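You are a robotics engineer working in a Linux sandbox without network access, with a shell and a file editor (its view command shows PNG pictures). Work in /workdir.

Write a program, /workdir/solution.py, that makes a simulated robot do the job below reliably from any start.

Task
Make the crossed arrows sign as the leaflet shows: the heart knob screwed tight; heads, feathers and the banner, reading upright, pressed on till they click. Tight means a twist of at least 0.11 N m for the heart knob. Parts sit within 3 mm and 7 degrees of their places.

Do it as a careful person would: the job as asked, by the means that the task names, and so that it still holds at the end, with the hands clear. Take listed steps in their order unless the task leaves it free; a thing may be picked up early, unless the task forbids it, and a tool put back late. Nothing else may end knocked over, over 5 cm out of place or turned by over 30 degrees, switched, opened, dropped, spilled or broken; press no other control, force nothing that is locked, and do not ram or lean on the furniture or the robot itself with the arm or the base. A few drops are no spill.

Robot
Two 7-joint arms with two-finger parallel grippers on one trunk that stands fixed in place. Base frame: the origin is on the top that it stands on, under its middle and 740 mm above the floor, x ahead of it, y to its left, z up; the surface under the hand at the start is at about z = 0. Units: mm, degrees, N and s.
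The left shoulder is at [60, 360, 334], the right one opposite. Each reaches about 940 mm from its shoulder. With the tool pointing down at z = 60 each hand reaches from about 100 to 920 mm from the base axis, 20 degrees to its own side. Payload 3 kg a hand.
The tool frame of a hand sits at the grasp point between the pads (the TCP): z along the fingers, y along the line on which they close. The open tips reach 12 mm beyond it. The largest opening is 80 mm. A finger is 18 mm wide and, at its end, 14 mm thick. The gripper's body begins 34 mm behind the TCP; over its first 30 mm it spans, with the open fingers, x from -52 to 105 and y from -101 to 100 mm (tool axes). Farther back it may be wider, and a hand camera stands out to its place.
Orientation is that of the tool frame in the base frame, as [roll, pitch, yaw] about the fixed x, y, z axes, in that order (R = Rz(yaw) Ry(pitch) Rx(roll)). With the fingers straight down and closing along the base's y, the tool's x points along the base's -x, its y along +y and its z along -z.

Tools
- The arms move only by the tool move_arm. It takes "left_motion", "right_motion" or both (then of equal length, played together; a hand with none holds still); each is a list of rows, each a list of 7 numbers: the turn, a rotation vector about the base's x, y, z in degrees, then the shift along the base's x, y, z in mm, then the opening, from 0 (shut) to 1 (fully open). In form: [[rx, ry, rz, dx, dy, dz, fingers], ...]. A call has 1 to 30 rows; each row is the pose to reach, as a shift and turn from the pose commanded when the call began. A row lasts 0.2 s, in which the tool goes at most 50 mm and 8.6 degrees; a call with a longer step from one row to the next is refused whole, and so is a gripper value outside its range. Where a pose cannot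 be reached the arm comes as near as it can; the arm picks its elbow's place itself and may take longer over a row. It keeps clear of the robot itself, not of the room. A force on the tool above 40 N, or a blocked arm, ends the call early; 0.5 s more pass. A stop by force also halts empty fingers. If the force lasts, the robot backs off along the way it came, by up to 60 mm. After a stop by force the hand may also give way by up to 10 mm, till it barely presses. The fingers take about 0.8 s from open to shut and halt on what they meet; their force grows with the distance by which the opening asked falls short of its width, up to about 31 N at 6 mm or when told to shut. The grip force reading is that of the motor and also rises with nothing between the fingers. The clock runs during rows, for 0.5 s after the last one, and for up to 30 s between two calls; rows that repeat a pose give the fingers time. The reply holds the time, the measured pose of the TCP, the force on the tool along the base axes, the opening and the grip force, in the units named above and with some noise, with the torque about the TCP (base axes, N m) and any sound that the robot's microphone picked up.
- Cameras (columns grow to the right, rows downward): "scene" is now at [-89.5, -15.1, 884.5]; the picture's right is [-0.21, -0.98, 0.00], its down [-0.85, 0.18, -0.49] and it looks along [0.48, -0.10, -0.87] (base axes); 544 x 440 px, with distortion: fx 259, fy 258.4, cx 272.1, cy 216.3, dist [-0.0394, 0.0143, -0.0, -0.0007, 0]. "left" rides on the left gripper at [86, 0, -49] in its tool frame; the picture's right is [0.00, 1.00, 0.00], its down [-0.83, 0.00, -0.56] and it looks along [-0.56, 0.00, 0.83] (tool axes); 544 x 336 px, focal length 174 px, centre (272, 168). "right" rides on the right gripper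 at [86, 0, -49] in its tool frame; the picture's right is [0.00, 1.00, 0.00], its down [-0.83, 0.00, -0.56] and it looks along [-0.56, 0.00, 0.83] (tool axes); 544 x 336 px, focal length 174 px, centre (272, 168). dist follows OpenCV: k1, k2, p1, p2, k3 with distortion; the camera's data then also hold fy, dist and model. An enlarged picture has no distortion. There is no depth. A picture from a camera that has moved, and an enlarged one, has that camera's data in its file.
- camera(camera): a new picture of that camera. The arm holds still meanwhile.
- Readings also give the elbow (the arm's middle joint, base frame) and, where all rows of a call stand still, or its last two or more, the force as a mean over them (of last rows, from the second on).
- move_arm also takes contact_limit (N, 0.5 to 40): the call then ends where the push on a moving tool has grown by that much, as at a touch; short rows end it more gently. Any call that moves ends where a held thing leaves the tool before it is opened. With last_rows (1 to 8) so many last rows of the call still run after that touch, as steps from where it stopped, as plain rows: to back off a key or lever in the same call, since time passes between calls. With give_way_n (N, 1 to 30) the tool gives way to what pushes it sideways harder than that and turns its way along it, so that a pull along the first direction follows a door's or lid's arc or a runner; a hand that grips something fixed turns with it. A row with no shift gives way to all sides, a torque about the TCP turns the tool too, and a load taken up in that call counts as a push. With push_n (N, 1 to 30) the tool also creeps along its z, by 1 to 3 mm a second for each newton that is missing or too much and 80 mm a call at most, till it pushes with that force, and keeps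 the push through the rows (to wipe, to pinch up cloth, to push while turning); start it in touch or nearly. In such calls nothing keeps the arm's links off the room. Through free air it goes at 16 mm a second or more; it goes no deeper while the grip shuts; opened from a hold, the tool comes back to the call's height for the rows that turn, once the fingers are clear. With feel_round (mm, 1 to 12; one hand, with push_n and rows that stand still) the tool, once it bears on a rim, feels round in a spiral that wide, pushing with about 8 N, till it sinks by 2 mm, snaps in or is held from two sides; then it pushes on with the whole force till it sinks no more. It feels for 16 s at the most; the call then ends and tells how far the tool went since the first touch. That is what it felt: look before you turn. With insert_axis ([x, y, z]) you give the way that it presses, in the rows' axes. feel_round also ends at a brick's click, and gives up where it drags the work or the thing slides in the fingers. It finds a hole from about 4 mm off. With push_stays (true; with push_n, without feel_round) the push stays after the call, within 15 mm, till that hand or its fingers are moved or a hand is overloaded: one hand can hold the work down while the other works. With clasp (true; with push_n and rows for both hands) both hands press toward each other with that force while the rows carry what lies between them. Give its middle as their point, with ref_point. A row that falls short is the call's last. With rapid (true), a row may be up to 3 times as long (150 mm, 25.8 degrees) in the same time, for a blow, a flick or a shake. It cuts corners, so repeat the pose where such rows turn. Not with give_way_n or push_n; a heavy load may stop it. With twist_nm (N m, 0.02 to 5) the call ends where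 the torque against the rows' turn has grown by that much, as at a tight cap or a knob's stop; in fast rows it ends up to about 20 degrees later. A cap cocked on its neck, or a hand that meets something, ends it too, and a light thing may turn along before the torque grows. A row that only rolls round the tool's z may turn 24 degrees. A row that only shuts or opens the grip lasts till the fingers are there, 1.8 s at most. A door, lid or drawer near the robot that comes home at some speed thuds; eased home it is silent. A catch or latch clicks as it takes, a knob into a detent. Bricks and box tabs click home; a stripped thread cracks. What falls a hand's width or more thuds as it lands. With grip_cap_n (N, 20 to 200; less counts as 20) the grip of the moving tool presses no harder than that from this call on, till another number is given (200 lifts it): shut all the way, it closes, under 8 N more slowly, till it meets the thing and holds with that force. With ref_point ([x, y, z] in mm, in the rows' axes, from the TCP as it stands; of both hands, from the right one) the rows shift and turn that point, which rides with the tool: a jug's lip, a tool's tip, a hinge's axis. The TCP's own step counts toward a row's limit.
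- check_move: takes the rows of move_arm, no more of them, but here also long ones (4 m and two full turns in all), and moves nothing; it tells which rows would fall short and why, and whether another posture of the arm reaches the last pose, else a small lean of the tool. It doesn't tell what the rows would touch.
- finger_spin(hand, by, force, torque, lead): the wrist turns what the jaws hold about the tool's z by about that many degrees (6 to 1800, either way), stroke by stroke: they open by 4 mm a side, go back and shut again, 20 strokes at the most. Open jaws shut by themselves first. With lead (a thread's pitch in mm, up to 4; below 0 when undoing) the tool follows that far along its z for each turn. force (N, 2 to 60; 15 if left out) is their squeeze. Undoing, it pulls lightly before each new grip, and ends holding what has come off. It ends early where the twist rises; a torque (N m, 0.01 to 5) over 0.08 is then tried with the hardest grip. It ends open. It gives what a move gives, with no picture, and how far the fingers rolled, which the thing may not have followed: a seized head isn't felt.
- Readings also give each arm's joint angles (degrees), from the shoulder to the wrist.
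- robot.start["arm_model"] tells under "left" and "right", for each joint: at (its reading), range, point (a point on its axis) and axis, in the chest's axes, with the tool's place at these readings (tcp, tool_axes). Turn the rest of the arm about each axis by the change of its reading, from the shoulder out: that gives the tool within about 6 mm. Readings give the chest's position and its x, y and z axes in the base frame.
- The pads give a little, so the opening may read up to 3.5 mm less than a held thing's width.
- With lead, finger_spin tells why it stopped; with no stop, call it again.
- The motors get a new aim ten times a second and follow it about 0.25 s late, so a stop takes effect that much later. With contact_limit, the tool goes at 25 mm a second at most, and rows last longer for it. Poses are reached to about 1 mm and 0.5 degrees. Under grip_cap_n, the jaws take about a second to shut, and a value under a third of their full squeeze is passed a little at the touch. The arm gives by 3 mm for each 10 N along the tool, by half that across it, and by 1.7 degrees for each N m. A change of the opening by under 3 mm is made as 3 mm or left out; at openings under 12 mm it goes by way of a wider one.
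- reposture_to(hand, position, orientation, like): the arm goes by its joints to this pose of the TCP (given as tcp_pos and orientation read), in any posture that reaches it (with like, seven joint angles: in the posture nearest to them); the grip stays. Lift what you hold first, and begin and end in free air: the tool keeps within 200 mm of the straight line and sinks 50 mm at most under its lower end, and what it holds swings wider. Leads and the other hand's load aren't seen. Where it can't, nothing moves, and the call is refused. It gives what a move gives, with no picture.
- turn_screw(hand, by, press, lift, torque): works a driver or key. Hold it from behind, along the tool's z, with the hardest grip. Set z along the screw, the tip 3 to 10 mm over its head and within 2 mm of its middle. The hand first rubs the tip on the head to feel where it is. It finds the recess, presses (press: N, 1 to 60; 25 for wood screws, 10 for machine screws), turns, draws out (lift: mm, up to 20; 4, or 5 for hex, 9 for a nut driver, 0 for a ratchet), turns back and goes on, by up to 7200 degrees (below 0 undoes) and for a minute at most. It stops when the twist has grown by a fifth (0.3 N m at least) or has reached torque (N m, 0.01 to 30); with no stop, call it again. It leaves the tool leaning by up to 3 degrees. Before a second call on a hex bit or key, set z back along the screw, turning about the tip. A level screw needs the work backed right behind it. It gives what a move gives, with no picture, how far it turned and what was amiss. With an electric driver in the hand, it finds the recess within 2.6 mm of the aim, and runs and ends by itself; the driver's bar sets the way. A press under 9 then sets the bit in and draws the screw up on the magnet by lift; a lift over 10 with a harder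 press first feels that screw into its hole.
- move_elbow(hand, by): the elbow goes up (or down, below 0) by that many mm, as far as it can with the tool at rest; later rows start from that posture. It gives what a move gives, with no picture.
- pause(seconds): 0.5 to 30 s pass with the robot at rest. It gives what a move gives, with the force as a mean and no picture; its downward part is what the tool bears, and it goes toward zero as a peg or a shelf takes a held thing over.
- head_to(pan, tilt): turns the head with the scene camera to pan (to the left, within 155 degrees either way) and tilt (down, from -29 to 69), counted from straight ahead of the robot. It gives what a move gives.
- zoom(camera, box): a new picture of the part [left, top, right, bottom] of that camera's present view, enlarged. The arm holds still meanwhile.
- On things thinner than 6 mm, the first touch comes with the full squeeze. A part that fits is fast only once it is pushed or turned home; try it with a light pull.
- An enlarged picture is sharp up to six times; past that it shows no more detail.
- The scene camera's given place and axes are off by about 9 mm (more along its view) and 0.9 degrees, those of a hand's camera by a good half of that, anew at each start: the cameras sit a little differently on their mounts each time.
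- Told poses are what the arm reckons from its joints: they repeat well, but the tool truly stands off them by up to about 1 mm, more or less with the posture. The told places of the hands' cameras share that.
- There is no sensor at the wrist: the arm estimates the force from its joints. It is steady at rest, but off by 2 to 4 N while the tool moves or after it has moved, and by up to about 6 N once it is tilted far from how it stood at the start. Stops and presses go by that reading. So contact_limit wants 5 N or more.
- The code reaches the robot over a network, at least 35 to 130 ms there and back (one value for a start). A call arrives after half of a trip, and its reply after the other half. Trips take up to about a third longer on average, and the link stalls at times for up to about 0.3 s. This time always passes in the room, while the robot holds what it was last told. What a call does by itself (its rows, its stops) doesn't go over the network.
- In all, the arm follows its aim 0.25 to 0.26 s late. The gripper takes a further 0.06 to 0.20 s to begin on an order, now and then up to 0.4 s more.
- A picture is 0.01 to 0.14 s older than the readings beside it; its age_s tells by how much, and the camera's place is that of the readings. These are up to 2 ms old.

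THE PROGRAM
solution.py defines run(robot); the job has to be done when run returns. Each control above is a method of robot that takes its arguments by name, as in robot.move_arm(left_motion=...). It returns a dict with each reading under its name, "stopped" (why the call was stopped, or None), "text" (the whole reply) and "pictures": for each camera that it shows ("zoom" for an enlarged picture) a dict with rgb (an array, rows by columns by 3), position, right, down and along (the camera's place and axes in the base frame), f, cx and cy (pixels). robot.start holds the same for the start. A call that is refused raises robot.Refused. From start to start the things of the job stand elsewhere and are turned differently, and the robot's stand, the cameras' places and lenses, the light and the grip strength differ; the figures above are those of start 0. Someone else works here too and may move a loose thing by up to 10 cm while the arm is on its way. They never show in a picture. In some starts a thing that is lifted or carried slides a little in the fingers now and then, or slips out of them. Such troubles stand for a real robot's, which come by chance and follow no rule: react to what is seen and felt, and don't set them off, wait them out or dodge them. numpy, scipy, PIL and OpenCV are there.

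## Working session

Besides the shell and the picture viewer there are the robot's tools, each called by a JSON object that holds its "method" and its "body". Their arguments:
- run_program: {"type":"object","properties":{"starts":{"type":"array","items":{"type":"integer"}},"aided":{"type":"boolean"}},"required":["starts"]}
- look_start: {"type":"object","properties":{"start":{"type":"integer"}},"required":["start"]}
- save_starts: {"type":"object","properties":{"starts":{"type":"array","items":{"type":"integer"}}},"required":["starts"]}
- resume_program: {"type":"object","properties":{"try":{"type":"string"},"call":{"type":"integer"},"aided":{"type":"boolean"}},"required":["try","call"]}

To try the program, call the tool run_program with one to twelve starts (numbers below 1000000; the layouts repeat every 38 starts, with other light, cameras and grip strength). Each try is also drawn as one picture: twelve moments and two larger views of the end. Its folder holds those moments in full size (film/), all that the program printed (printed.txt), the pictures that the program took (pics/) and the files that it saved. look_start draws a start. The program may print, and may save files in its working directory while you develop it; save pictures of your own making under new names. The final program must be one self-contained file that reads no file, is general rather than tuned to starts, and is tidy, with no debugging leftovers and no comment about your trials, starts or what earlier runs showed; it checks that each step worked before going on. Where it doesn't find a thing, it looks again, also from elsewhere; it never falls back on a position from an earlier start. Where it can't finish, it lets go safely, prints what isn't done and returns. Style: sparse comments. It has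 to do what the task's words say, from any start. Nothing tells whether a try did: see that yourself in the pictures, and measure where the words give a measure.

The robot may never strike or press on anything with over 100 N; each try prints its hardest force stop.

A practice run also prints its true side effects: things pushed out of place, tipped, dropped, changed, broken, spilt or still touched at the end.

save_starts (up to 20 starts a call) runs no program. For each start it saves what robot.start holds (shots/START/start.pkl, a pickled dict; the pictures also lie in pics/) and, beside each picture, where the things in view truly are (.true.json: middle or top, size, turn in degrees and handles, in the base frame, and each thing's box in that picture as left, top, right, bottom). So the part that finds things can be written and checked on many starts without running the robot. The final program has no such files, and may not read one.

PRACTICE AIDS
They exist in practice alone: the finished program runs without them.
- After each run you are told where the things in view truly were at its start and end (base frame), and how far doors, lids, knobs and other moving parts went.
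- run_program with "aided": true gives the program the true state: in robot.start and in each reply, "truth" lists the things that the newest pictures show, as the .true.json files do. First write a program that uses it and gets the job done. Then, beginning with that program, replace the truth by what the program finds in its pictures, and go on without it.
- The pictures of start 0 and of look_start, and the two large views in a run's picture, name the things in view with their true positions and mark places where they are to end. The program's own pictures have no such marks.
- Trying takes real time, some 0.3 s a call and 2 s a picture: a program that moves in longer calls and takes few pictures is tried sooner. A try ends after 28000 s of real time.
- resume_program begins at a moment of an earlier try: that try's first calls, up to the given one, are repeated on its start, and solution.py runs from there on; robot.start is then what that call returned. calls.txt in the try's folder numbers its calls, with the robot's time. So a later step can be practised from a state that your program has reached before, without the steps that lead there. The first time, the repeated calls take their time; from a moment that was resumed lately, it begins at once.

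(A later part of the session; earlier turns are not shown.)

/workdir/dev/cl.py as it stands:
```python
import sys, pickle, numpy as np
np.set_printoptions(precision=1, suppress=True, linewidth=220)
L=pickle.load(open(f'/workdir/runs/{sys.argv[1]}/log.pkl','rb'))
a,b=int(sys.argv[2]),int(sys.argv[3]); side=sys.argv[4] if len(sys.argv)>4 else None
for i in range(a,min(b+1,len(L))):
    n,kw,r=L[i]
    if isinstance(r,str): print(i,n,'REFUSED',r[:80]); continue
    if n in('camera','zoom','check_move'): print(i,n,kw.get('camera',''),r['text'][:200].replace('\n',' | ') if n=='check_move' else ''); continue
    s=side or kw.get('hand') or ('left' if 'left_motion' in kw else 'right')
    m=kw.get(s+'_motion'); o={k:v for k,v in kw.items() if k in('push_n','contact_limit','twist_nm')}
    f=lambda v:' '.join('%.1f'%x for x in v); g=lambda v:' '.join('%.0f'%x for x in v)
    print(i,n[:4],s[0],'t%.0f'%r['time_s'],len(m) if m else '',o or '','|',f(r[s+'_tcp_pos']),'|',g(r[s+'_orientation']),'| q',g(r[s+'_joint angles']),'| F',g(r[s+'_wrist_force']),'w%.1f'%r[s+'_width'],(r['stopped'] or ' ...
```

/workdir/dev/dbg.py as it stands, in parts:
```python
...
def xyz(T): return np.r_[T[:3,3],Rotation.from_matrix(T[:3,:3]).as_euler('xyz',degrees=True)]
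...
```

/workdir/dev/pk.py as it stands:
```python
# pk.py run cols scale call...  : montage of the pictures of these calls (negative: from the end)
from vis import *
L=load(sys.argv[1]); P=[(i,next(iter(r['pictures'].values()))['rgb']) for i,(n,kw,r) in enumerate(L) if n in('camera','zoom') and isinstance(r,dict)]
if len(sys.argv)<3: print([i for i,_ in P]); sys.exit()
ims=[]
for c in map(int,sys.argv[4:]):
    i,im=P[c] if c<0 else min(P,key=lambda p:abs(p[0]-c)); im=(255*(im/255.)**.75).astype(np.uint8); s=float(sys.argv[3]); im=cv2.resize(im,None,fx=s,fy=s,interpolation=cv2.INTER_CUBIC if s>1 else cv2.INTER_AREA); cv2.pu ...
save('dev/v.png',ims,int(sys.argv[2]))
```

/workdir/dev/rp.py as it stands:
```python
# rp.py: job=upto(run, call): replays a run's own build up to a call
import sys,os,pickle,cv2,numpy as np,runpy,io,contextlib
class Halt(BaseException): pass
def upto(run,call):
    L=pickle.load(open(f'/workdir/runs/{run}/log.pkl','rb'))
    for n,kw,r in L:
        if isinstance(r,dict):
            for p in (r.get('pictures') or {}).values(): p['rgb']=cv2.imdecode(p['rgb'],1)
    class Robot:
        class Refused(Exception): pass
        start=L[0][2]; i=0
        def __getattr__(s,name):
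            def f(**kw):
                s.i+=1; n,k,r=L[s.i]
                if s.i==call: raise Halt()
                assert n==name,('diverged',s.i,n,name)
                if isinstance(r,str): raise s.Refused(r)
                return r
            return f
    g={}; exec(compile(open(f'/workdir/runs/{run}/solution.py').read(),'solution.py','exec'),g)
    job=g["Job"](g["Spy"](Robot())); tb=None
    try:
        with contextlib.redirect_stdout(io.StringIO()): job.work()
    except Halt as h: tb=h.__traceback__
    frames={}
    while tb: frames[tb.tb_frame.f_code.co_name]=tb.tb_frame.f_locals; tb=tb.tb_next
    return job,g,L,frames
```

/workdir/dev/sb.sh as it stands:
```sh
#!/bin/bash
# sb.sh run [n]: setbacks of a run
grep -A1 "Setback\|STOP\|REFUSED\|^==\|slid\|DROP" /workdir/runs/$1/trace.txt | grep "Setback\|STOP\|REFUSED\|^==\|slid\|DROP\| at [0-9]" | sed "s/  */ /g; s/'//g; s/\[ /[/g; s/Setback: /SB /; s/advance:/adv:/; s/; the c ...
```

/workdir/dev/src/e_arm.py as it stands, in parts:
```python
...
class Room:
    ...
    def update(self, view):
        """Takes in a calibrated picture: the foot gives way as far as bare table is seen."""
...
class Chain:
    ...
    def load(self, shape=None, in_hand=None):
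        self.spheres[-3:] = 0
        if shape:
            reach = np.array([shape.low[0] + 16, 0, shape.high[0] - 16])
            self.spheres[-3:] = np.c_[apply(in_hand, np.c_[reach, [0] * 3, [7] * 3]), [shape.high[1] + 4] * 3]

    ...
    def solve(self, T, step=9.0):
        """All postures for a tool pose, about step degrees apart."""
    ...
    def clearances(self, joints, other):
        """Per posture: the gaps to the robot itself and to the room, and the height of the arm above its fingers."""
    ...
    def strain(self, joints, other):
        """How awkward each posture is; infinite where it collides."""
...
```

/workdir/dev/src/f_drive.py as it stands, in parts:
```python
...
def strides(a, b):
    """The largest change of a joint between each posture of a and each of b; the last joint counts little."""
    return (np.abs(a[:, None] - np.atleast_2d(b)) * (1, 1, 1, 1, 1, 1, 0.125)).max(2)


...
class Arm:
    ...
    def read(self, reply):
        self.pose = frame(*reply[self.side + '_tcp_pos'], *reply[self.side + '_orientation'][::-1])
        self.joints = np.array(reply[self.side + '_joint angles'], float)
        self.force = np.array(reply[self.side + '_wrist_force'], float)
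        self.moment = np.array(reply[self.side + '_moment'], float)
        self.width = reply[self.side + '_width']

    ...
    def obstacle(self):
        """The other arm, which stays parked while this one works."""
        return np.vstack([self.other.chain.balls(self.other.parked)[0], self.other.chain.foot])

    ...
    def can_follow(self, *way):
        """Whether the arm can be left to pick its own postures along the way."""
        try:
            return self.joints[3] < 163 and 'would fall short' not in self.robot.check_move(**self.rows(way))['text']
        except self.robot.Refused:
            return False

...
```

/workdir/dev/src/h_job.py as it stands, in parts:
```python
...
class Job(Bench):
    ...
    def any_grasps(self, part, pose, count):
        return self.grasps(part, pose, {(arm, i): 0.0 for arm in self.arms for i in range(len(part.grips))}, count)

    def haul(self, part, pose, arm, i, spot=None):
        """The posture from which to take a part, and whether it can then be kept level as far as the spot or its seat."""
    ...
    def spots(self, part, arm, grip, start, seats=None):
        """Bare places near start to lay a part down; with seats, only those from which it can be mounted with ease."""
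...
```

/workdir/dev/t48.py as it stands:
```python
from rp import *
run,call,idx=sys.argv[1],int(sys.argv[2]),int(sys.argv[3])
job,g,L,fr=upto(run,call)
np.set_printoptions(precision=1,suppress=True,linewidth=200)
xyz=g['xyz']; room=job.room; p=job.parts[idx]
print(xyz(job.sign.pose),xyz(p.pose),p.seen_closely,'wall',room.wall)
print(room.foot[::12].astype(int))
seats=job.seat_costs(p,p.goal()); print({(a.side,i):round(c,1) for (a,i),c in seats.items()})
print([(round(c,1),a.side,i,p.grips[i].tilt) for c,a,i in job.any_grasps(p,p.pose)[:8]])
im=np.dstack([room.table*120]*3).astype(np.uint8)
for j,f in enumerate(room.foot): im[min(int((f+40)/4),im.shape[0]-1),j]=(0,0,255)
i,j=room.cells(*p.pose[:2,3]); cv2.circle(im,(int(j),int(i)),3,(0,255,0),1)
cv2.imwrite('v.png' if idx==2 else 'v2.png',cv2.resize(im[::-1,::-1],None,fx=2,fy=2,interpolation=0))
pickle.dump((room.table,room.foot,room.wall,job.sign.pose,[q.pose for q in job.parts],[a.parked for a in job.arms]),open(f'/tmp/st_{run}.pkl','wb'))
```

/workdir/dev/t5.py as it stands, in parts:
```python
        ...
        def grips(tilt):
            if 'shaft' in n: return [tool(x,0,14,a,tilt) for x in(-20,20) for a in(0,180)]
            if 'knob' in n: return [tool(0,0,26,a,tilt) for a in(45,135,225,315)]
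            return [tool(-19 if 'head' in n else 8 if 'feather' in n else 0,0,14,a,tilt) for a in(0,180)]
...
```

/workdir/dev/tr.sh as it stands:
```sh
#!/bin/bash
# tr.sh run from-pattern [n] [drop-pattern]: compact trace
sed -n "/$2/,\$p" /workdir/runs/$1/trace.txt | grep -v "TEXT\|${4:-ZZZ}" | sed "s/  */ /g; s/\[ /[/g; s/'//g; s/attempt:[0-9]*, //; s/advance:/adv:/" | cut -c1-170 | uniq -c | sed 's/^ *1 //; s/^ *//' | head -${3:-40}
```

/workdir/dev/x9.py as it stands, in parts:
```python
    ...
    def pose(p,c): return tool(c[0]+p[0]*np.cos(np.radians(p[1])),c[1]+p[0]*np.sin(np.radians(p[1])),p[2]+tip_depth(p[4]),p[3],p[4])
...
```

{"method": "run_program", "body": {"starts": [104,98,78,110,94,80]}}

```text
start 104: the program ran to its end; ended at 781 s after 656 calls; force stops 2, the hardest at 60 N; side effects: none; picture: runs/033_start104/film.png
truly, at the start (base frame, mm): round sign middle [330.0, -418.0, 21.0], turned -8.0 degrees; white arrow shaft middle [248.0, -234.0, 12.0], turned 3.0 degrees; brown arrow shaft middle [390.0, -609.0, 12.0], turned 2.0 degrees; white arrow head middle [380.0, -809.0, 5.0], turned -21.0 degrees; white arrow feather middle [412.0, -187.0, 5.0], turned -13.0 degrees; brown arrow head middle [254.0, -69.0, 5.0], turned -124.0 degrees; brown arrow feather middle [199.0, -641.0, 5.0], turned 28.0 degrees; word banner middle [401.0, -687.0, 5.0], turned -25.0 degrees; red short wedge block middle [422.0, 33.0, 9.0], turned -3.0 degrees; leaflet middle [614.0, -414.0, 133.0], turned -90.0 degrees; pink long wedge block middle [428.0, 106.0, 9.0], turned 4.0 degrees; white square block middle [428.0, 177.0, 9.0], turned -176.0 degrees; pink slim slant block middle [283.0, 31.0, 9.0], turned 4.0 degrees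; red square block middle [283.0, 104.0, 9.0], turned -178.0 degrees
truly, at the end (base frame, mm): round sign middle [392.0, -433.0, 21.0], turned -18.0 degrees; white arrow shaft middle [393.0, -433.0, 30.0], turned 28.0 degrees; brown arrow shaft middle [393.0, -433.0, 29.0], turned 117.0 degrees; white arrow head middle [477.0, -389.0, 37.0], turned 28.0 degrees; white arrow feather middle [317.0, -473.0, 37.0], turned 28.0 degrees; brown arrow head middle [349.0, -348.0, 37.0], turned 117.0 degrees; brown arrow feather middle [431.0, -509.0, 37.0], turned 117.0 degrees; heart knob middle [392.0, -435.0, 45.0], turned -8.0 degrees; word banner middle [365.0, -521.0, 23.0], turned -19.0 degrees; quilt frame middle [358.0, 355.0, 18.0], turned -90.0 degrees; pink long wedge block middle [428.0, 531.0, 9.0], turned 177.0 degrees; leaflet middle [632.0, 355.0, 133.0], turned -90.0 degrees; pink slim slant block middle [428.0, 606.0, 9.0], turned 177.0 degrees; red short wedge block middle [276.0, 604.0, 9.0], turned -178.0 degrees
truly, parts that move: light switch rocker turns from -7 (shut) to 7 (open) degrees: 7 at the start, 7 to 7 on the way, 7 at the end
The sign is finished. setbacks 1 calls 656 cpu 85

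start 98: the program ran to its end; ended at 833 s after 709 calls; force stops 0; side effects: none; picture: runs/033_start98/film.png
truly, at the start (base frame, mm): round sign middle [385.0, 15.0, 21.0], turned 89.0 degrees; white arrow shaft middle [412.0, 180.0, 12.0], turned 8.0 degrees; brown arrow shaft middle [276.0, -191.0, 12.0], turned 166.0 degrees; white arrow head middle [180.0, -33.0, 5.0], turned 150.0 degrees; white arrow feather middle [455.0, 309.0, 5.0], turned 145.0 degrees; brown arrow head middle [347.0, 275.0, 5.0], turned 25.0 degrees; brown arrow feather middle [461.0, -303.0, 5.0], turned 146.0 degrees; heart knob middle [263.0, -351.0, 13.0], turned -93.0 degrees; word banner middle [370.0, -382.0, 5.0], turned -179.0 degrees; leaflet middle [627.0, -8.0, 133.0], turned -89.0 degrees; light switch rocker middle [734.0, -450.0, 453.0], turned to 7.0 degrees (shut -7.0, open 7.0); red short wedge block middle [421.0, 433.0, 9.0], turned -3.0 degrees
truly, at the end (base frame, mm): round sign middle [387.0, 15.0, 21.0], turned 86.0 degrees; white arrow shaft middle [387.0, 16.0, 29.0], turned 131.0 degrees; brown arrow shaft middle [387.0, 16.0, 29.0], turned -139.0 degrees; white arrow head middle [325.0, 88.0, 37.0], turned 131.0 degrees; white arrow feather middle [443.0, -49.0, 37.0], turned 131.0 degrees; brown arrow head middle [315.0, -47.0, 37.0], turned -139.0 degrees; brown arrow feather middle [452.0, 71.0, 37.0], turned -139.0 degrees; heart knob middle [389.0, 15.0, 45.0], turned 87.0 degrees; word banner middle [479.0, 9.0, 23.0], turned 85.0 degrees; red short wedge block middle [421.0, 433.0, 9.0], turned -3.0 degrees; pink long wedge block middle [428.0, 506.0, 9.0], turned 4.0 degrees; pink slim slant block middle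 [283.0, 431.0, 9.0], turned 4.0 degrees; red square block middle [283.0, 504.0, 9.0], turned -178.0 degrees; white square block middle [428.0, 577.0, 9.0], turned -176.0 degrees; teal wide slant block middle [283.0, 577.0, 9.0], turned -176.0 degrees
truly, parts that move: light switch rocker turns from -7 (shut) to 7 (open) degrees: 7 at the start, 7 to 7 on the way, 7 at the end
The sign is finished. setbacks 2 calls 709 cpu 89

start 78: the program ran to its end; ended at 895 s after 729 calls; force stops 0; side effects: none; picture: runs/033_start78/film.png
truly, at the start (base frame, mm): round sign middle [342.0, -309.0, 21.0], turned -92.0 degrees; white arrow shaft middle [399.0, -66.0, 12.0], turned 92.0 degrees; brown arrow shaft middle [454.0, -575.0, 12.0], turned -62.0 degrees; white arrow head middle [266.0, -504.0, 5.0], turned -66.0 degrees; white arrow feather middle [328.0, 24.0, 5.0], turned 30.0 degrees; brown arrow head middle [107.0, -207.0, 5.0], turned -142.0 degrees; brown arrow feather middle [313.0, -719.0, 5.0], turned -170.0 degrees; heart knob middle [163.0, -485.0, 13.0], turned -158.0 degrees; word banner middle [232.0, -618.0, 5.0], turned 138.0 degrees; red short wedge block middle [421.0, 133.0, 9.0], turned -3.0 degrees; leaflet middle [628.0, -318.0, 133.0], turned -90.0 degrees; pink long wedge block middle [428.0, 206.0, 9.0], turned 4.0 degrees; pink slim slant block middle [283.0, 131.0, 9.0], turned 4.0 degrees; white square block middle [428.0, 277.0, 9.0], turned -176.0 degrees; red square block middle [283.0, 204.0, 9.0], turned -178.0 degrees
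truly, at the end (base frame, mm): round sign middle [342.0, -308.0, 21.0], turned -97.0 degrees; white arrow shaft middle [342.0, -309.0, 29.0], turned -52.0 degrees; brown arrow shaft middle [342.0, -308.0, 29.0], turned 38.0 degrees; white arrow head middle [402.0, -384.0, 37.0], turned -52.0 degrees; white arrow feather middle [290.0, -242.0, 37.0], turned -52.0 degrees; brown arrow head middle [418.0, -250.0, 37.0], turned 38.0 degrees; brown arrow feather middle [275.0, -361.0, 37.0], turned 38.0 degrees; heart knob middle [341.0, -308.0, 45.0], turned -102.0 degrees; word banner middle [251.0, -297.0, 23.0], turned -97.0 degrees; quilt frame middle [358.0, 455.0, 18.0], turned -90.0 degrees; leaflet middle [632.0, 455.0, 133.0], turned -90.0 degrees; white square block middle [428.0, 277.0, 9.0], turned -176.0 degrees; pink long wedge block middle [428.0, 631.0, 9.0], turned 177.0 degrees; teal wide slant block middle [283.0, 277.0, 9.0], turned -176.0 degrees
truly, parts that move: light switch rocker turns from -7 (shut) to 7 (open) degrees: 7 at the start, 7 to 7 on the way, 7 at the end
The sign is finished. setbacks 1 calls 729 cpu 102

start 110: the program ran to its end; ended at 188 s after 104 calls; force stops 0; side effects: none; picture: runs/033_start110/film.png
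truly, at the start (base frame, mm): round sign middle [295.0, -353.0, 21.0], turned 139.0 degrees; white arrow shaft middle [282.0, -81.0, 12.0], turned 176.0 degrees; brown arrow shaft middle [506.0, -523.0, 12.0], turned 92.0 degrees; white arrow head middle [405.0, -588.0, 5.0], turned 84.0 degrees; white arrow feather middle [433.0, 3.0, 5.0], turned -117.0 degrees; brown arrow head middle [329.0, 34.0, 5.0], turned 97.0 degrees; heart knob middle [371.0, -677.0, 13.0], turned 173.0 degrees; word banner middle [600.0, -628.0, 5.0], turned -118.0 degrees; leaflet middle [632.0, -315.0, 133.0], turned -90.0 degrees; red short wedge block middle [421.0, 133.0, 9.0], turned -3.0 degrees
truly, at the end (base frame, mm): round sign middle [295.0, -353.0, 21.0], turned 139.0 degrees; white arrow shaft middle [296.0, -353.0, 30.0], turned -176.0 degrees; brown arrow shaft middle [506.0, -523.0, 12.0], turned 92.0 degrees; white arrow head middle [405.0, -588.0, 5.0], turned 84.0 degrees; white arrow feather middle [433.0, 3.0, 5.0], turned -117.0 degrees; brown arrow head middle [329.0, 34.0, 5.0], turned 97.0 degrees; brown arrow feather middle [141.0, -613.0, 5.0], turned -22.0 degrees; heart knob middle [371.0, -677.0, 13.0], turned 173.0 degrees; word banner middle [600.0, -628.0, 5.0], turned -118.0 degrees; quilt frame middle [358.0, 455.0, 18.0], turned -90.0 degrees; leaflet middle [632.0, 455.0, 133.0], turned -90.0 degrees; white square block middle [428.0, 277.0, 9.0], turned -176.0 degrees; pink long wedge block middle [428.0, 631.0, 9.0], turned 177.0 degrees; teal wide slant block middle [283.0, 277.0, 9.0], turned -176.0 degrees
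truly, parts that move: light switch rocker turns from -7 (shut) to 7 (open) degrees: 7 at the start, 7 to 7 on the way, 7 at the end
Not done: brown shaft, heart knob, white head, brown head, white feather, brown feather, banner. setbacks 12 calls 104 cpu 185

start 94: the program ran to its end; ended at 845 s after 703 calls; force stops 0; side effects: none; picture: runs/033_start94/film.png
truly, at the start (base frame, mm): round sign middle [263.0, -32.0, 21.0], turned 78.0 degrees; white arrow shaft middle [496.0, 30.0, 12.0], turned -91.0 degrees; brown arrow shaft middle [460.0, -248.0, 12.0], turned -102.0 degrees; white arrow head middle [164.0, -231.0, 5.0], turned -158.0 degrees; white arrow feather middle [257.0, 204.0, 5.0], turned -178.0 degrees; brown arrow head middle [427.0, 276.0, 5.0], turned 90.0 degrees; brown arrow feather middle [265.0, -312.0, 5.0], turned -140.0 degrees; heart knob middle [306.0, -399.0, 13.0], turned 175.0 degrees; word banner middle [348.0, -248.0, 5.0], turned -98.0 degrees; leaflet middle [632.0, -15.0, 133.0], turned -90.0 degrees; light switch rocker middle [734.0, -450.0, 453.0], turned to 7.0 degrees (shut -7.0, open 7.0)
truly, at the end (base frame, mm): round sign middle [264.0, -33.0, 21.0], turned 16.0 degrees; white arrow shaft middle [264.0, -33.0, 29.0], turned 61.0 degrees; brown arrow shaft middle [263.0, -33.0, 29.0], turned 151.0 degrees; white arrow head middle [310.0, 51.0, 37.0], turned 61.0 degrees; white arrow feather middle [222.0, -107.0, 37.0], turned 60.0 degrees; brown arrow head middle [180.0, 14.0, 37.0], turned 151.0 degrees; brown arrow feather middle [337.0, -74.0, 37.0], turned 151.0 degrees; heart knob middle [264.0, -34.0, 45.0], turned 2.0 degrees; word banner middle [289.0, -121.0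, 23.0], turned 16.0 degrees; red short wedge block middle [422.0, 433.0, 9.0], turned -3.0 degrees; pink long wedge block middle [428.0, 506.0, 9.0], turned 4.0 degrees; pink slim slant block middle [283.0, 431.0, 9.0], turned 4.0 degrees; red square block middle [283.0, 504.0, 9.0], turned -178.0 degrees; white square block middle [428.0, 577.0, 9.0], turned -176.0 degrees; teal wide slant block middle [283.0, 577.0, 9.0], turned -176.0 degrees
truly, parts that move: light switch rocker turns from -7 (shut) to 7 (open) degrees: 7 at the start, 7 to 7 on the way, 7 at the end
Not done: heart knob. setbacks 1 calls 703 cpu 100

start 80: the program ran to its end; ended at 900 s after 728 calls; force stops 0; side effects: none; picture: runs/033_start80/film.png
truly, at the start (base frame, mm): round sign middle [325.0, -47.0, 21.0], turned -88.0 degrees; white arrow shaft middle [443.0, 200.0, 12.0], turned -82.0 degrees; brown arrow shaft middle [305.0, -251.0, 12.0], turned -11.0 degrees; white arrow head middle [376.0, -393.0, 5.0], turned -11.0 degrees; white arrow feather middle [274.0, 244.0, 5.0], turned -147.0 degrees; brown arrow head middle [135.0, 64.0, 5.0], turned 24.0 degrees; brown arrow feather middle [251.0, -455.0, 5.0], turned 175.0 degrees; heart knob middle [185.0, -368.0, 13.0], turned -63.0 degrees; word banner middle [492.0, -398.0, 5.0], turned -21.0 degrees; leaflet middle [582.0, -65.0, 133.0], turned -90.0 degrees; light switch rocker middle [684.0, -500.0, 453.0], turned to 7.0 degrees (shut -7.0, open 7.0)
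truly, at the end (base frame, mm): round sign middle [325.0, -47.0, 21.0], turned -88.0 degrees; white arrow shaft middle [357.0, 115.0, 8.0], turned 1.0 degrees; brown arrow shaft middle [305.0, -251.0, 12.0], turned -11.0 degrees; white arrow head middle [376.0, -393.0, 5.0], turned -11.0 degrees; white arrow feather middle [274.0, 244.0, 5.0], turned -147.0 degrees; brown arrow head middle [135.0, 64.0, 5.0], turned 24.0 degrees; brown arrow feather middle [251.0, -455.0, 5.0], turned 175.0 degrees; heart knob middle [185.0, -368.0, 13.0], turned -63.0 degrees; word banner middle [492.0, -398.0, 5.0], turned -21.0 degrees; pink long wedge block middle [378.0, 456.0, 9.0], turned 4.0 degrees; red short wedge block middle [371.0, 383.0, 9.0], turned -3.0 degrees; white square block middle [378.0, 527.0, 9.0], turned -176.0 degrees; red square block middle [233.0, 454.0, 9.0], turned -178.0 degrees; pink slim slant block middle [233.0, 381.0, 9.0], turned 4.0 degrees; teal wide slant block middle [233.0, 527.0, 9.0], turned -176.0 degrees
truly, parts that move: light switch rocker turns from -7 (shut) to 7 (open) degrees: 7 at the start, 7 to 7 on the way, 7 at the end
Not done: white shaft, brown shaft, heart knob, white head, brown head, white feather, brown feather setbacks 12 calls 728 cpu 481
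```

```bash
cd /workdir; for s in 104 98 78 94; do echo "--- $s"; grep -h "turned\|twist\|Setback\|STOP\|REFUSED\|^==\|review" runs/033_start$s/trace.txt | sed 's/  */ /g' | cut -c1-150 | grep -v "review.*0\.[6-9]\|review.* 1\.0"; done; dev/sb.sh 033_start110 8;  dev/sb.sh 033_start80 12
```

```text
--- 104
== white shaft call 16
Setback: the right arm cannot move that way.
== brown shaft call 125
== heart knob call 171
 twist [44. 53. 63.] [-3.5 -1.5 17.9] 42.4
== white head call 364
== brown head call 416
 STOP 458 reposture_to stopped (right hand): the force on the tool passed its limit at 49 N (the readings are from after the stop); the commanded pose
 STOP 461 reposture_to stopped (right hand): the force on the tool passed its limit at 60 N (the readings are from after the stop); the commanded pose
== white feather call 472
 turned 150 150 True knob 1.7 -> 11.1
== brown feather call 535
== banner call 577
 turned -150.09978191385505 0 True knob 11.7 -> 10.2
--- 98
== white shaft call 12
== brown shaft call 113
== heart knob call 152
 twist [58. 37. 28.] [-2.1 0.1 10.5] 42.4
== white head call 381
== brown head call 421
 REFUSED 423 reposture_to [341. 272. 104.] [-105. 22. 106. 171. -55. 26. -100.] it found no way there; nothing moved
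 REFUSED 428 reposture_to [339. 271. 96.] [-99. 22. 100. 170. -59. 25. -97.] it found no way there; nothing moved
 REFUSED 429 reposture_to [339. 271. 96.] [-107. 15. 110. 172. -47. 20. -105.] it found no way there; nothing moved
 REFUSED 431 reposture_to [334. 268. 81.] [-89. 20. 89. 170. -64. 22. -93.] it found no way there; nothing moved
 REFUSED 432 reposture_to [334. 268. 81.] [-91. 14. 93. 171. -56. 17. -99.] it found no way there; nothing moved
 REFUSED 433 reposture_to [334. 268. 81.] [ -95. 10. 99. 172. -47. 14. -105.] it found no way there; nothing moved
Setback: the left arm cannot move that way.
 REFUSED 434 reposture_to [330. 266. 104.] [-102. 28. 102. 171. -63. 31. 85.] it found no way there; nothing moved
 REFUSED 435 reposture_to [330. 266. 104.] [-109. 21. 111. 173. -53. 25. 79.] it found no way there; nothing moved
Setback: the left arm cannot move that way.
== white feather call 525
== brown feather call 566
== banner call 610
 turned 60 60 True knob -0.3 -> 2.2
 turned -59.90004363173114 0 True knob 2.0 -> 0.9
--- 78
== white shaft call 16
== brown shaft call 70
== heart knob call 174
 twist [49. 38. 58.] [-5. 0.8 14.3] 42.2
== white head call 369
== brown head call 415
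Setback: the right arm cannot move that way.
== white feather call 472
== brown feather call 517
 turned -120 -120 True knob 2.1 -> 0.6
== banner call 596
 turned 119.50004354140117 0 True knob 0.6 -> 5.9
== heart knob call 697
 twist [54. 44. 53.] [-0.5 0.5 6. ] 42.5
--- 94
== white shaft call 12
== brown shaft call 93
== heart knob call 132
 twist [12. -1.] [ 0. -2.1 10.8] 42.6
 twist [49. 54. 55.] [0.9 0.9 9.1] 42.9
Setback: the right arm cannot move that way.
 twist [61. 65. 75.] [-2.4 2.7 11.2] 42.9
== white head call 370
== brown head call 454
== white feather call 496
== brown feather call 551
== banner call 600
== heart knob call 658
 twist [67. 72. 56.] [-1.7 -0.3 10.2] 42.9
 review heart knob [ 2.6 4.9 -4.1 -0.2 -0.1 -64.8] 0.46
 review heart knob [ 1.8 3.4 -4.4 0.2 -0.2 -64. ] 0.37

== white shaft call 15
== brown shaft call 77
12 SB the brown shaft is out of reach. at 103 [adv:1861, nudge:1484]


== white shaft call 14
STOP 42 move_arm stopped in row 6 (left hand): the held thing left the tool
SB the left hand did not arrive (stopped in row 6 (left hand): the held thing left the tool). at 42 [adv:1874, take:1506, go:835]
SB the white shaft is nowhere to be seen. at 184 [adv:1871, search:1233]
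SB the white shaft does not go on. at 260 [adv:1877, attach:1625]
SB the white shaft is nowhere to be seen. at 494 [adv:1871, search:1233]
SB the white shaft is nowhere to be seen. at 604 [adv:1871, search:1233]
SB the white shaft is nowhere to be seen. at 717 [adv:1871, search:1233]
6 SB the white shaft is out of reach. at 727 [adv:1861, nudge:1484]
```

```bash
cd /workdir; dev/tr.sh 033_start80 "== white shaft" 14; python3 dev/cl.py 033_start80 36 44 | grep -v check | cut -c1-190; python3 dev/cl.py 033_start104 452 463 | grep -v check | cut -c1-190; python3 dev/pk.py 033_start80 3 0.7 35 39 47
```

```text
== white shaft call 14
saw sign [323.8 -46.3 -3.1 0. -0.2 -88. ] 0.99 0.85
saw sign [327.2 -48.4 -3.2 -0.1 0.2 -88. ] 0.99 0.92
saw sign [324.3 -49.2 -3.3 0.3 0.3 -88.1] 0.99 0.9
mount left [0.8 -0.9 -3.9 -0.2 -0.2 0. ] 0.3
saw white shaft [444.3 200.5 0. 0. 0. -82.3] 0.8 0.88
fit white shaft [-0.3 -0.1 0.4 -0. -0. -0.1] 0.7
grip white shaft left 0 15.2 [0.2 0.3 -0.3 0. 0. -0.2] [-1.4 -0.4 1. ] [-1. 24. 13. 150. -36. 9. -35.]
STOP 42 move_arm stopped in row 6 (left hand): the held thing left the tool; the commanded pose is now the measured one
Setback: the left hand did not arrive (stopped in row 6 (left hand): the held thing left the tool; the commanded pose is now the measured one).
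at 42 [adv:1874, take:1506, go:835]
saw white shaft [427.2 201. 0. 0. 0. -76.1] 0.84 0.39
saw white shaft [427.3 200.9 0. 0. 0. -76.1] 0.79 0.38
saw white shaft [583.5 146.2 0. 0. 0. -174.5] 0.61 0.21
37 move l t52 1  | 441.7 220.9 37.6 | -180 0 98 | q -6 20 19 151 -32 12 -39 | F 0 0 -1 w25.4  
39 move l t56 17 {'contact_limit': 8} | 441.9 220.9 14.2 | -180 0 98 | q -1 24 13 150 -36 9 -35 | F -1 -1 1 w25.4  
40 move l t57 2  | 441.9 220.9 14.3 | -180 0 98 | q -1 24 13 150 -36 9 -35 | F -1 -0 1 w15.2  
42 move l t59 7  | 442.1 220.5 73.6 | 180 0 98 | q -13 12 28 154 -22 16 -47 | F -1 1 -0 w0.0 stopped in row 6 (left hand): the held thing left  
43 move l t60 2  | 442.0 220.6 73.5 | -180 0 98 | q -13 12 28 154 -21 16 -47 | F -1 1 -0 w26.1  
452 repo r t554   | 352.4 -371.4 48.0 | 180 2 -56 | q 89 33 -70 164 84 33 -184 | F 1 -2 3 w43.4  
453 repo r t555   | 352.4 -371.5 47.8 | 180 2 -56 | q 87 30 -68 164 82 30 -184 | F 1 -1 6 w43.4  
454 repo r t556   | 352.0 -371.4 46.6 | 180 2 -56 | q 85 28 -66 164 81 27 -184 | F -2 -1 10 w43.4  snap
455 repo r t557   | 352.1 -371.4 46.6 | 180 2 -56 | q 84 28 -66 164 81 27 -184 | F -2 0 21 w43.4  
456 repo r t558   | 352.1 -371.5 46.0 | 180 2 -56 | q 83 27 -65 164 81 26 -184 | F -2 2 26 w43.7  
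457 repo r t559   | 352.4 -372.0 42.2 | 180 2 -56 | q 79 25 -61 164 81 24 -184 | F -1 0 22 w43.7  
458 repo r t560   | 352.3 -371.7 42.4 | -180 2 -56 | q 76 23 -58 164 79 21 -183 | F 2 -1 -3 w43.7 stopped (right hand): the force on the tool passed 
459 repo r t561   | 352.3 -371.7 42.2 | -180 2 -56 | q 72 21 -55 164 77 19 -183 | F 1 -2 6 w43.7  
460 repo r t562   | 352.3 -371.7 42.1 | -180 2 -56 | q 72 21 -55 164 77 19 -183 | F -1 -0 20 w43.7  
461 repo r t563   | 352.1 -371.5 42.2 | -180 2 -56 | q 72 20 -55 164 77 19 -182 | F -1 1 5 w43.7 stopped (right hand): the force on the tool passed 
462 move r t565 2  | 352.2 -371.5 42.1 | -180 2 -56 | q 72 20 -55 164 77 19 -182 | F 1 -1 0 w53.6  
463 repo r t566   | 352.2 -371.5 47.7 | -180 2 -56 | q 75 19 -59 165 74 19 -180 | F 0 -1 -1 w53.6  
```

View /workdir/dev/v.png

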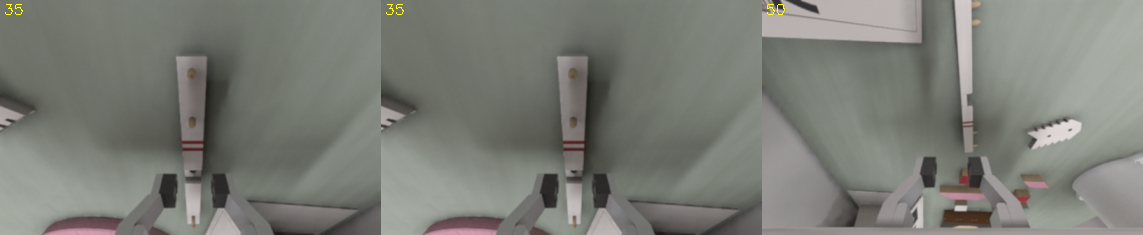

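```bash
cd /workdir/dev; cat > t56.py <<'E'
import pickle,glob,numpy as np
n=0
for d in sorted(glob.glob('/workdir/runs/0[23]*')):
    try: L=pickle.load(open(d+'/log.pkl','rb'))
    except Exception: continue
    w={'left':80,'right':80}; t0={}; p0={}
    for k,(name,kw,r) in enumerate(L):
        if not isinstance(r,dict) or 'left_width' not in r: continue
        for h in w:
            if r[h+'_finger_force']>15 and r[h+'_width']>5 and h not in t0: t0[h]=r['time_s']; p0[h]=np.array(r[h+'_tcp_pos']); n+=1
            if 'left the tool' in str(r.get('stopped')) and h in str(r['stopped']).split('):')[0]:
                print(d[-12:],k,name[:4],h,'w %.0f'%w[h],'after %.0f s'%(r['time_s']-t0.get(h,0)),'moved',(np.array(r[h+'_tcp_pos'])-p0.get(h,0)).round(),r.get('heard'))
            if r[h+'_finger_force']<5 or r[h+'_width']<3: t0.pop(h,None)
            w[h]=r[h+'_width']
print(n)
E
python3 t56.py; cd ..; for s in 104 78 94; do grep -A1 "cannot move" runs/033_start$s/trace.txt | grep " at " | sed "s/'//g"; done
```

```text
s/027_start3 44 move right w 15 after 2 s moved [-1.  0. 45.] None
/030_start44 168 repo right w 42 after 9 s moved [ 48. 334.  66.] None
/031_start66 88 move right w 15 after 2 s moved [ 0.  0. 46.] None
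/031_start66 335 repo right w 44 after 10 s moved [-6. -9. -3.] None
/031_start66 451 repo right w 44 after 4 s moved [ 7. -6. 66.] None
/032_start66 407 repo right w 44 after 5 s moved [ 75. 228.  66.] None
/033_start80 42 move left w 15 after 2 s moved [ 0. -0. 59.] None
449
      at 48 [advance:1877, attach:1620, line_up:1576, rise:839, go:831, glide:806, inch:810, follow:827]
      at 472 [advance:1877, attach:1632, let_go:1542, rise:839, go:833, glide:806, inch:810, follow:827]
      at 341 [advance:1877, attach:1628, screw:1765, let_go:1542, rise:839, go:831, glide:806, inch:810, follow:827]
```

```bash
cd /workdir/dev; cat > t57.py <<'E'
exec(open('rp.py').read().replace("    job=g[","    def boom(self,step,*a):\n        try: step(*a)\n        except g['Trouble'] as e:\n            if 'cannot move' in str(e) and self.robot.n>=call0: raise Halt().with_traceback(e.__traceback__)\n            return False\n        return True\n    g['Job'].attempt=boom\n    job=g["))
run,call0=sys.argv[1],int(sys.argv[2])
job,g,L,fr=upto(run,10**6)
globals().update({k:v for k,v in g.items() if not k.startswith('__')})
f=fr['follow']; a=f['self']; print(run,a.side,a.joints,xyz(a.pose),f['stride'],np.round(a.chain.clearances(a.joints[None],a.obstacle())).ravel(),L[job.robot.n][0],L[job.robot.n][2]['text'][:200] if L[job.robot.n][0]=='check_move' else '')
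for T in f['poses'][:6]:
    q=a.chain.solve(T,3)
    if not len(q): print(xyz(T),'no ik'); continue
    d=strides(q,a.joints)[:,0]; j=d.argmin(); ok=a.chain.strain(q,a.obstacle())<np.inf
    print(xyz(T)[:3],'nearest',round(d[j]),q[j].round(),np.round(a.chain.clearances(q[j:j+1],a.obstacle())).ravel(),'nearest ok',d[ok].min().round() if ok.any() else None)
E
(python3 t57.py 033_start104 40 > /tmp/a.txt 2>&1;  python3 t57.py 033_start94 300 >> /tmp/a.txt 2>&1) & python3 t57.py 033_start78 460 > /tmp/b.txt 2>&1; python3 t57.py 033_start98 420 >> /tmp/b.txt 2>&1; wait; cat /tmp/a.txt /tmp/b.txt | sed 's/  */ /g; s/\[ /[/g'
```

```text
<function run at 0x7f70f6f8dda0> right [-50.3 20.7 51.6 148.1 137.6 -24.3 -177.9] [346.3 -405.8 80.1 -179.8 0.2 -143. ] 20.0 [66. 128. 103.] check_move right hand would fall short: row 3 (row 3: joint 5, 6, 7 at its end (1 is at the shoulder); short by 56.0 mm and 0.0 degrees; another posture of the arm reaches the last pose)
[346.3 -405.2 89.4] nearest 4 [-54. 20. 55. 148. 140. -26. -180.] [64. 133. 112.] nearest ok 4.0
[346.3 -405.2 107.9] nearest 9 [-59. 18. 60. 147. 146. -28. -187.] [59. 141. 131.] nearest ok 9.0
[346.3 -405.2 126.5] nearest 15 [-64. 15. 63. 146. 153. -30. -195.] [53. 149. 149.] nearest ok 15.0
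[346.3 -405.2 145.1] nearest 23 [-68. 11. 65. 145. 161. -32. -204.] [47. 158. 168.] nearest ok 23.0
[346.3 -405.2 163.6] nearest 79 [-61. -51. 67. 170. 61. 55. -87.] [37. 166. 187.] nearest ok 79.0
[346.3 -405.2 182.2] nearest 82 [-58. -52. 62. 170. 56. 58. -85.] [30. 174. 205.] nearest ok 82.0
<function run at 0x7f5a68c85ee0> right [87.9 30.1 -37.5 127.9 -145.1 -32.2 87.2] [258.2 -32.8 79.2 180. 0. -63.3] 20.0 [41. 217. 102.] check_move right hand would fall short: row 2, 3 (row 2: joint 5, 6 at its end (1 is at the shoulder); short by 22.0 mm and 0.0 degrees; another posture of the arm reaches the last pose)
[258.5 -33.1 87.7] nearest 8 [84. 28. -32. 127. -153. -32. 95.] [37. 221. 111.] nearest ok 8.0
[258.5 -33.1 104.7] nearest 78 [145. -40. -98. 153. -68. 43. -12.] [48. 229. 128.] nearest ok 78.0
[258.5 -33.1 121.7] nearest 80 [141. -41. -93. 154. -66. 46. -13.] [49. 236. 145.] nearest ok 80.0
[258.5 -33.1 138.7] nearest 82 [138. -44. -88. 154. -64. 50. -14.] [52. 244. 162.] nearest ok 82.0
[258.5 -33.1 147.2] nearest 83 [136. -43. -86. 154. -62. 51. -15.] [55. 248. 170.] nearest ok 83.0
<function run at 0x7f8558519bc0> right [-10.3 16.9 32.2 133.5 163.1 -32.6 -187.7] [395.2 -257.3 130.3 -179.6 0.6 -137.2] 20.0 [58. 131. 154.] check_move right hand would fall short: row 1 (row 1: joint 5, 6 at its end (1 is at the shoulder); short by 4.0 mm and 1.0 degrees; another posture of the arm reaches the last pose)
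[395.9 -256.8 131.9] nearest 91 [-57. -53. 87. 158. 72. 57. -74.] [3. 134. 155.] nearest ok 91.0
<function run at 0x7faf9a0aa340> left [-107.9 14.7 111.5 171.9 -45.3 19.2 -106.4] [339.4 270.6 96.1 180. 0.2 25.7] 20.0 [28. 78. 119.] reposture_to 
[334.3 268.3 81.2] nearest 7 [-101. 8. 107. 173. -39. 12. -110.] [19. 114. 104.] nearest ok 7.0
[329.5 266. 66.1] nearest 34 [-80. 27. 77. 168. -77. 27. -84.] [43. 12. 89.] nearest ok 34.0
[329.5 266. 50. ] nearest 41 [-75. 33. 70. 165. -86. 31. -78.] [48. -12. 73.] nearest ok 45.0
[329.5 266. 42. ] nearest 44 [-73. 35. 67. 164. -89. 32. -76.] [50. -19. 65.] nearest ok 49.0
```

```bash
cd /workdir/dev; sed -i 's/job.any_grasps(p,p.pose)\[:8\]/job.any_grasps(p,p.pose,8)/; s/cv2.imwrite(.v.png. if idx==2 else .v2.png./cv2.imwrite("v.png"/' t48.py; cat >> t48.py <<'E'
import itertools
for c,a,i in job.any_grasps(p,p.pose,3):
    print(i,xyz(p.pose@p.grips[i].pose),job.haul(p,p.pose,a,i,g['frame'](300,-600)),[xyz(x)[[0,1,5]] for x in itertools.islice(job.spots(p,a,p.grips[i],p.pose,seats),2)],[xyz(x)[[0,1,5]] for x in itertools.islice(job.spots(p,a,p.grips[i],p.pose),2)])
E
python3 t48.py 033_start110 103 1 | sed 's/np.float64//g; s/  */ /g'
```

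```text
[ 295.5 -352.8 0. 0. 0. 139. ] [ 500.6 -538. 0. 0. 0. 89.9] False wall 711.0
[710 710 710 710 710 710 746 746 746 502 497 497 502 538 538 538 538 538 538 710 710 710 710 710 710 710 506 506 506 510 510 510 510 510 510]
{('right', 0): (2.0), ('right', 7): (2.0), ('right', 14): (1.9), ('right', 21): (2.0), ('right', 28): (1.9), ('right', 35): (1.9), ('right', 42): (1.9), ('right', 49): (1.9), ('left', 0): (2.0), ('left', 7): (1.9), ('left', 14): (5.4), ('left', 21): (5.3), ('left', 28): (1.1), ('left', 35): (1.0), ('left', 42): inf, ('left', 49): inf}
[((6.1), 'right', 60, -10), ((6.3), 'right', 64, 15), ((6.6), 'right', 61, -20), ((7.0), 'right', 63, 0), ((7.2), 'right', 62, -27), ((7.3), 'right', 65, 30)]
60 [ 500.3 -615. 15.4 180. 10. -90.1] (array([ -33.4, 21.3, 2. , 131.3, 14.2, 33.5, -133.7]), True) [array([ 360. , -520. , 44.9]), array([ 360. , -560. , 44.9])] [array([ 360. , -520. , 44.9]), array([ 360. , -560. , 44.9])]
64 [ 500.3 -615. 15.9 180. -15. 89.9] (array([-34.3, 22.2, 1.8, 128.9, 19.3, 38.7, 41.3]), True) [array([ 360. , -520. , 44.9]), array([ 360. , -560. , 44.9])] [array([ 360. , -520. , 44.9]), array([ 360. , -560. , 44.9])]
61 [ 500.3 -615. 16.4 -180. 20. -90.1] (array([ -49.2, 24.2, 15.1, 126.8, 15.3, 42.3, -137.1]), True) [array([ 360. , -520. , 44.9]), array([ 360. , -560. , 44.9])] [array([ 360. , -520. , 44.9]), array([ 360. , -560. , 44.9])]
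```

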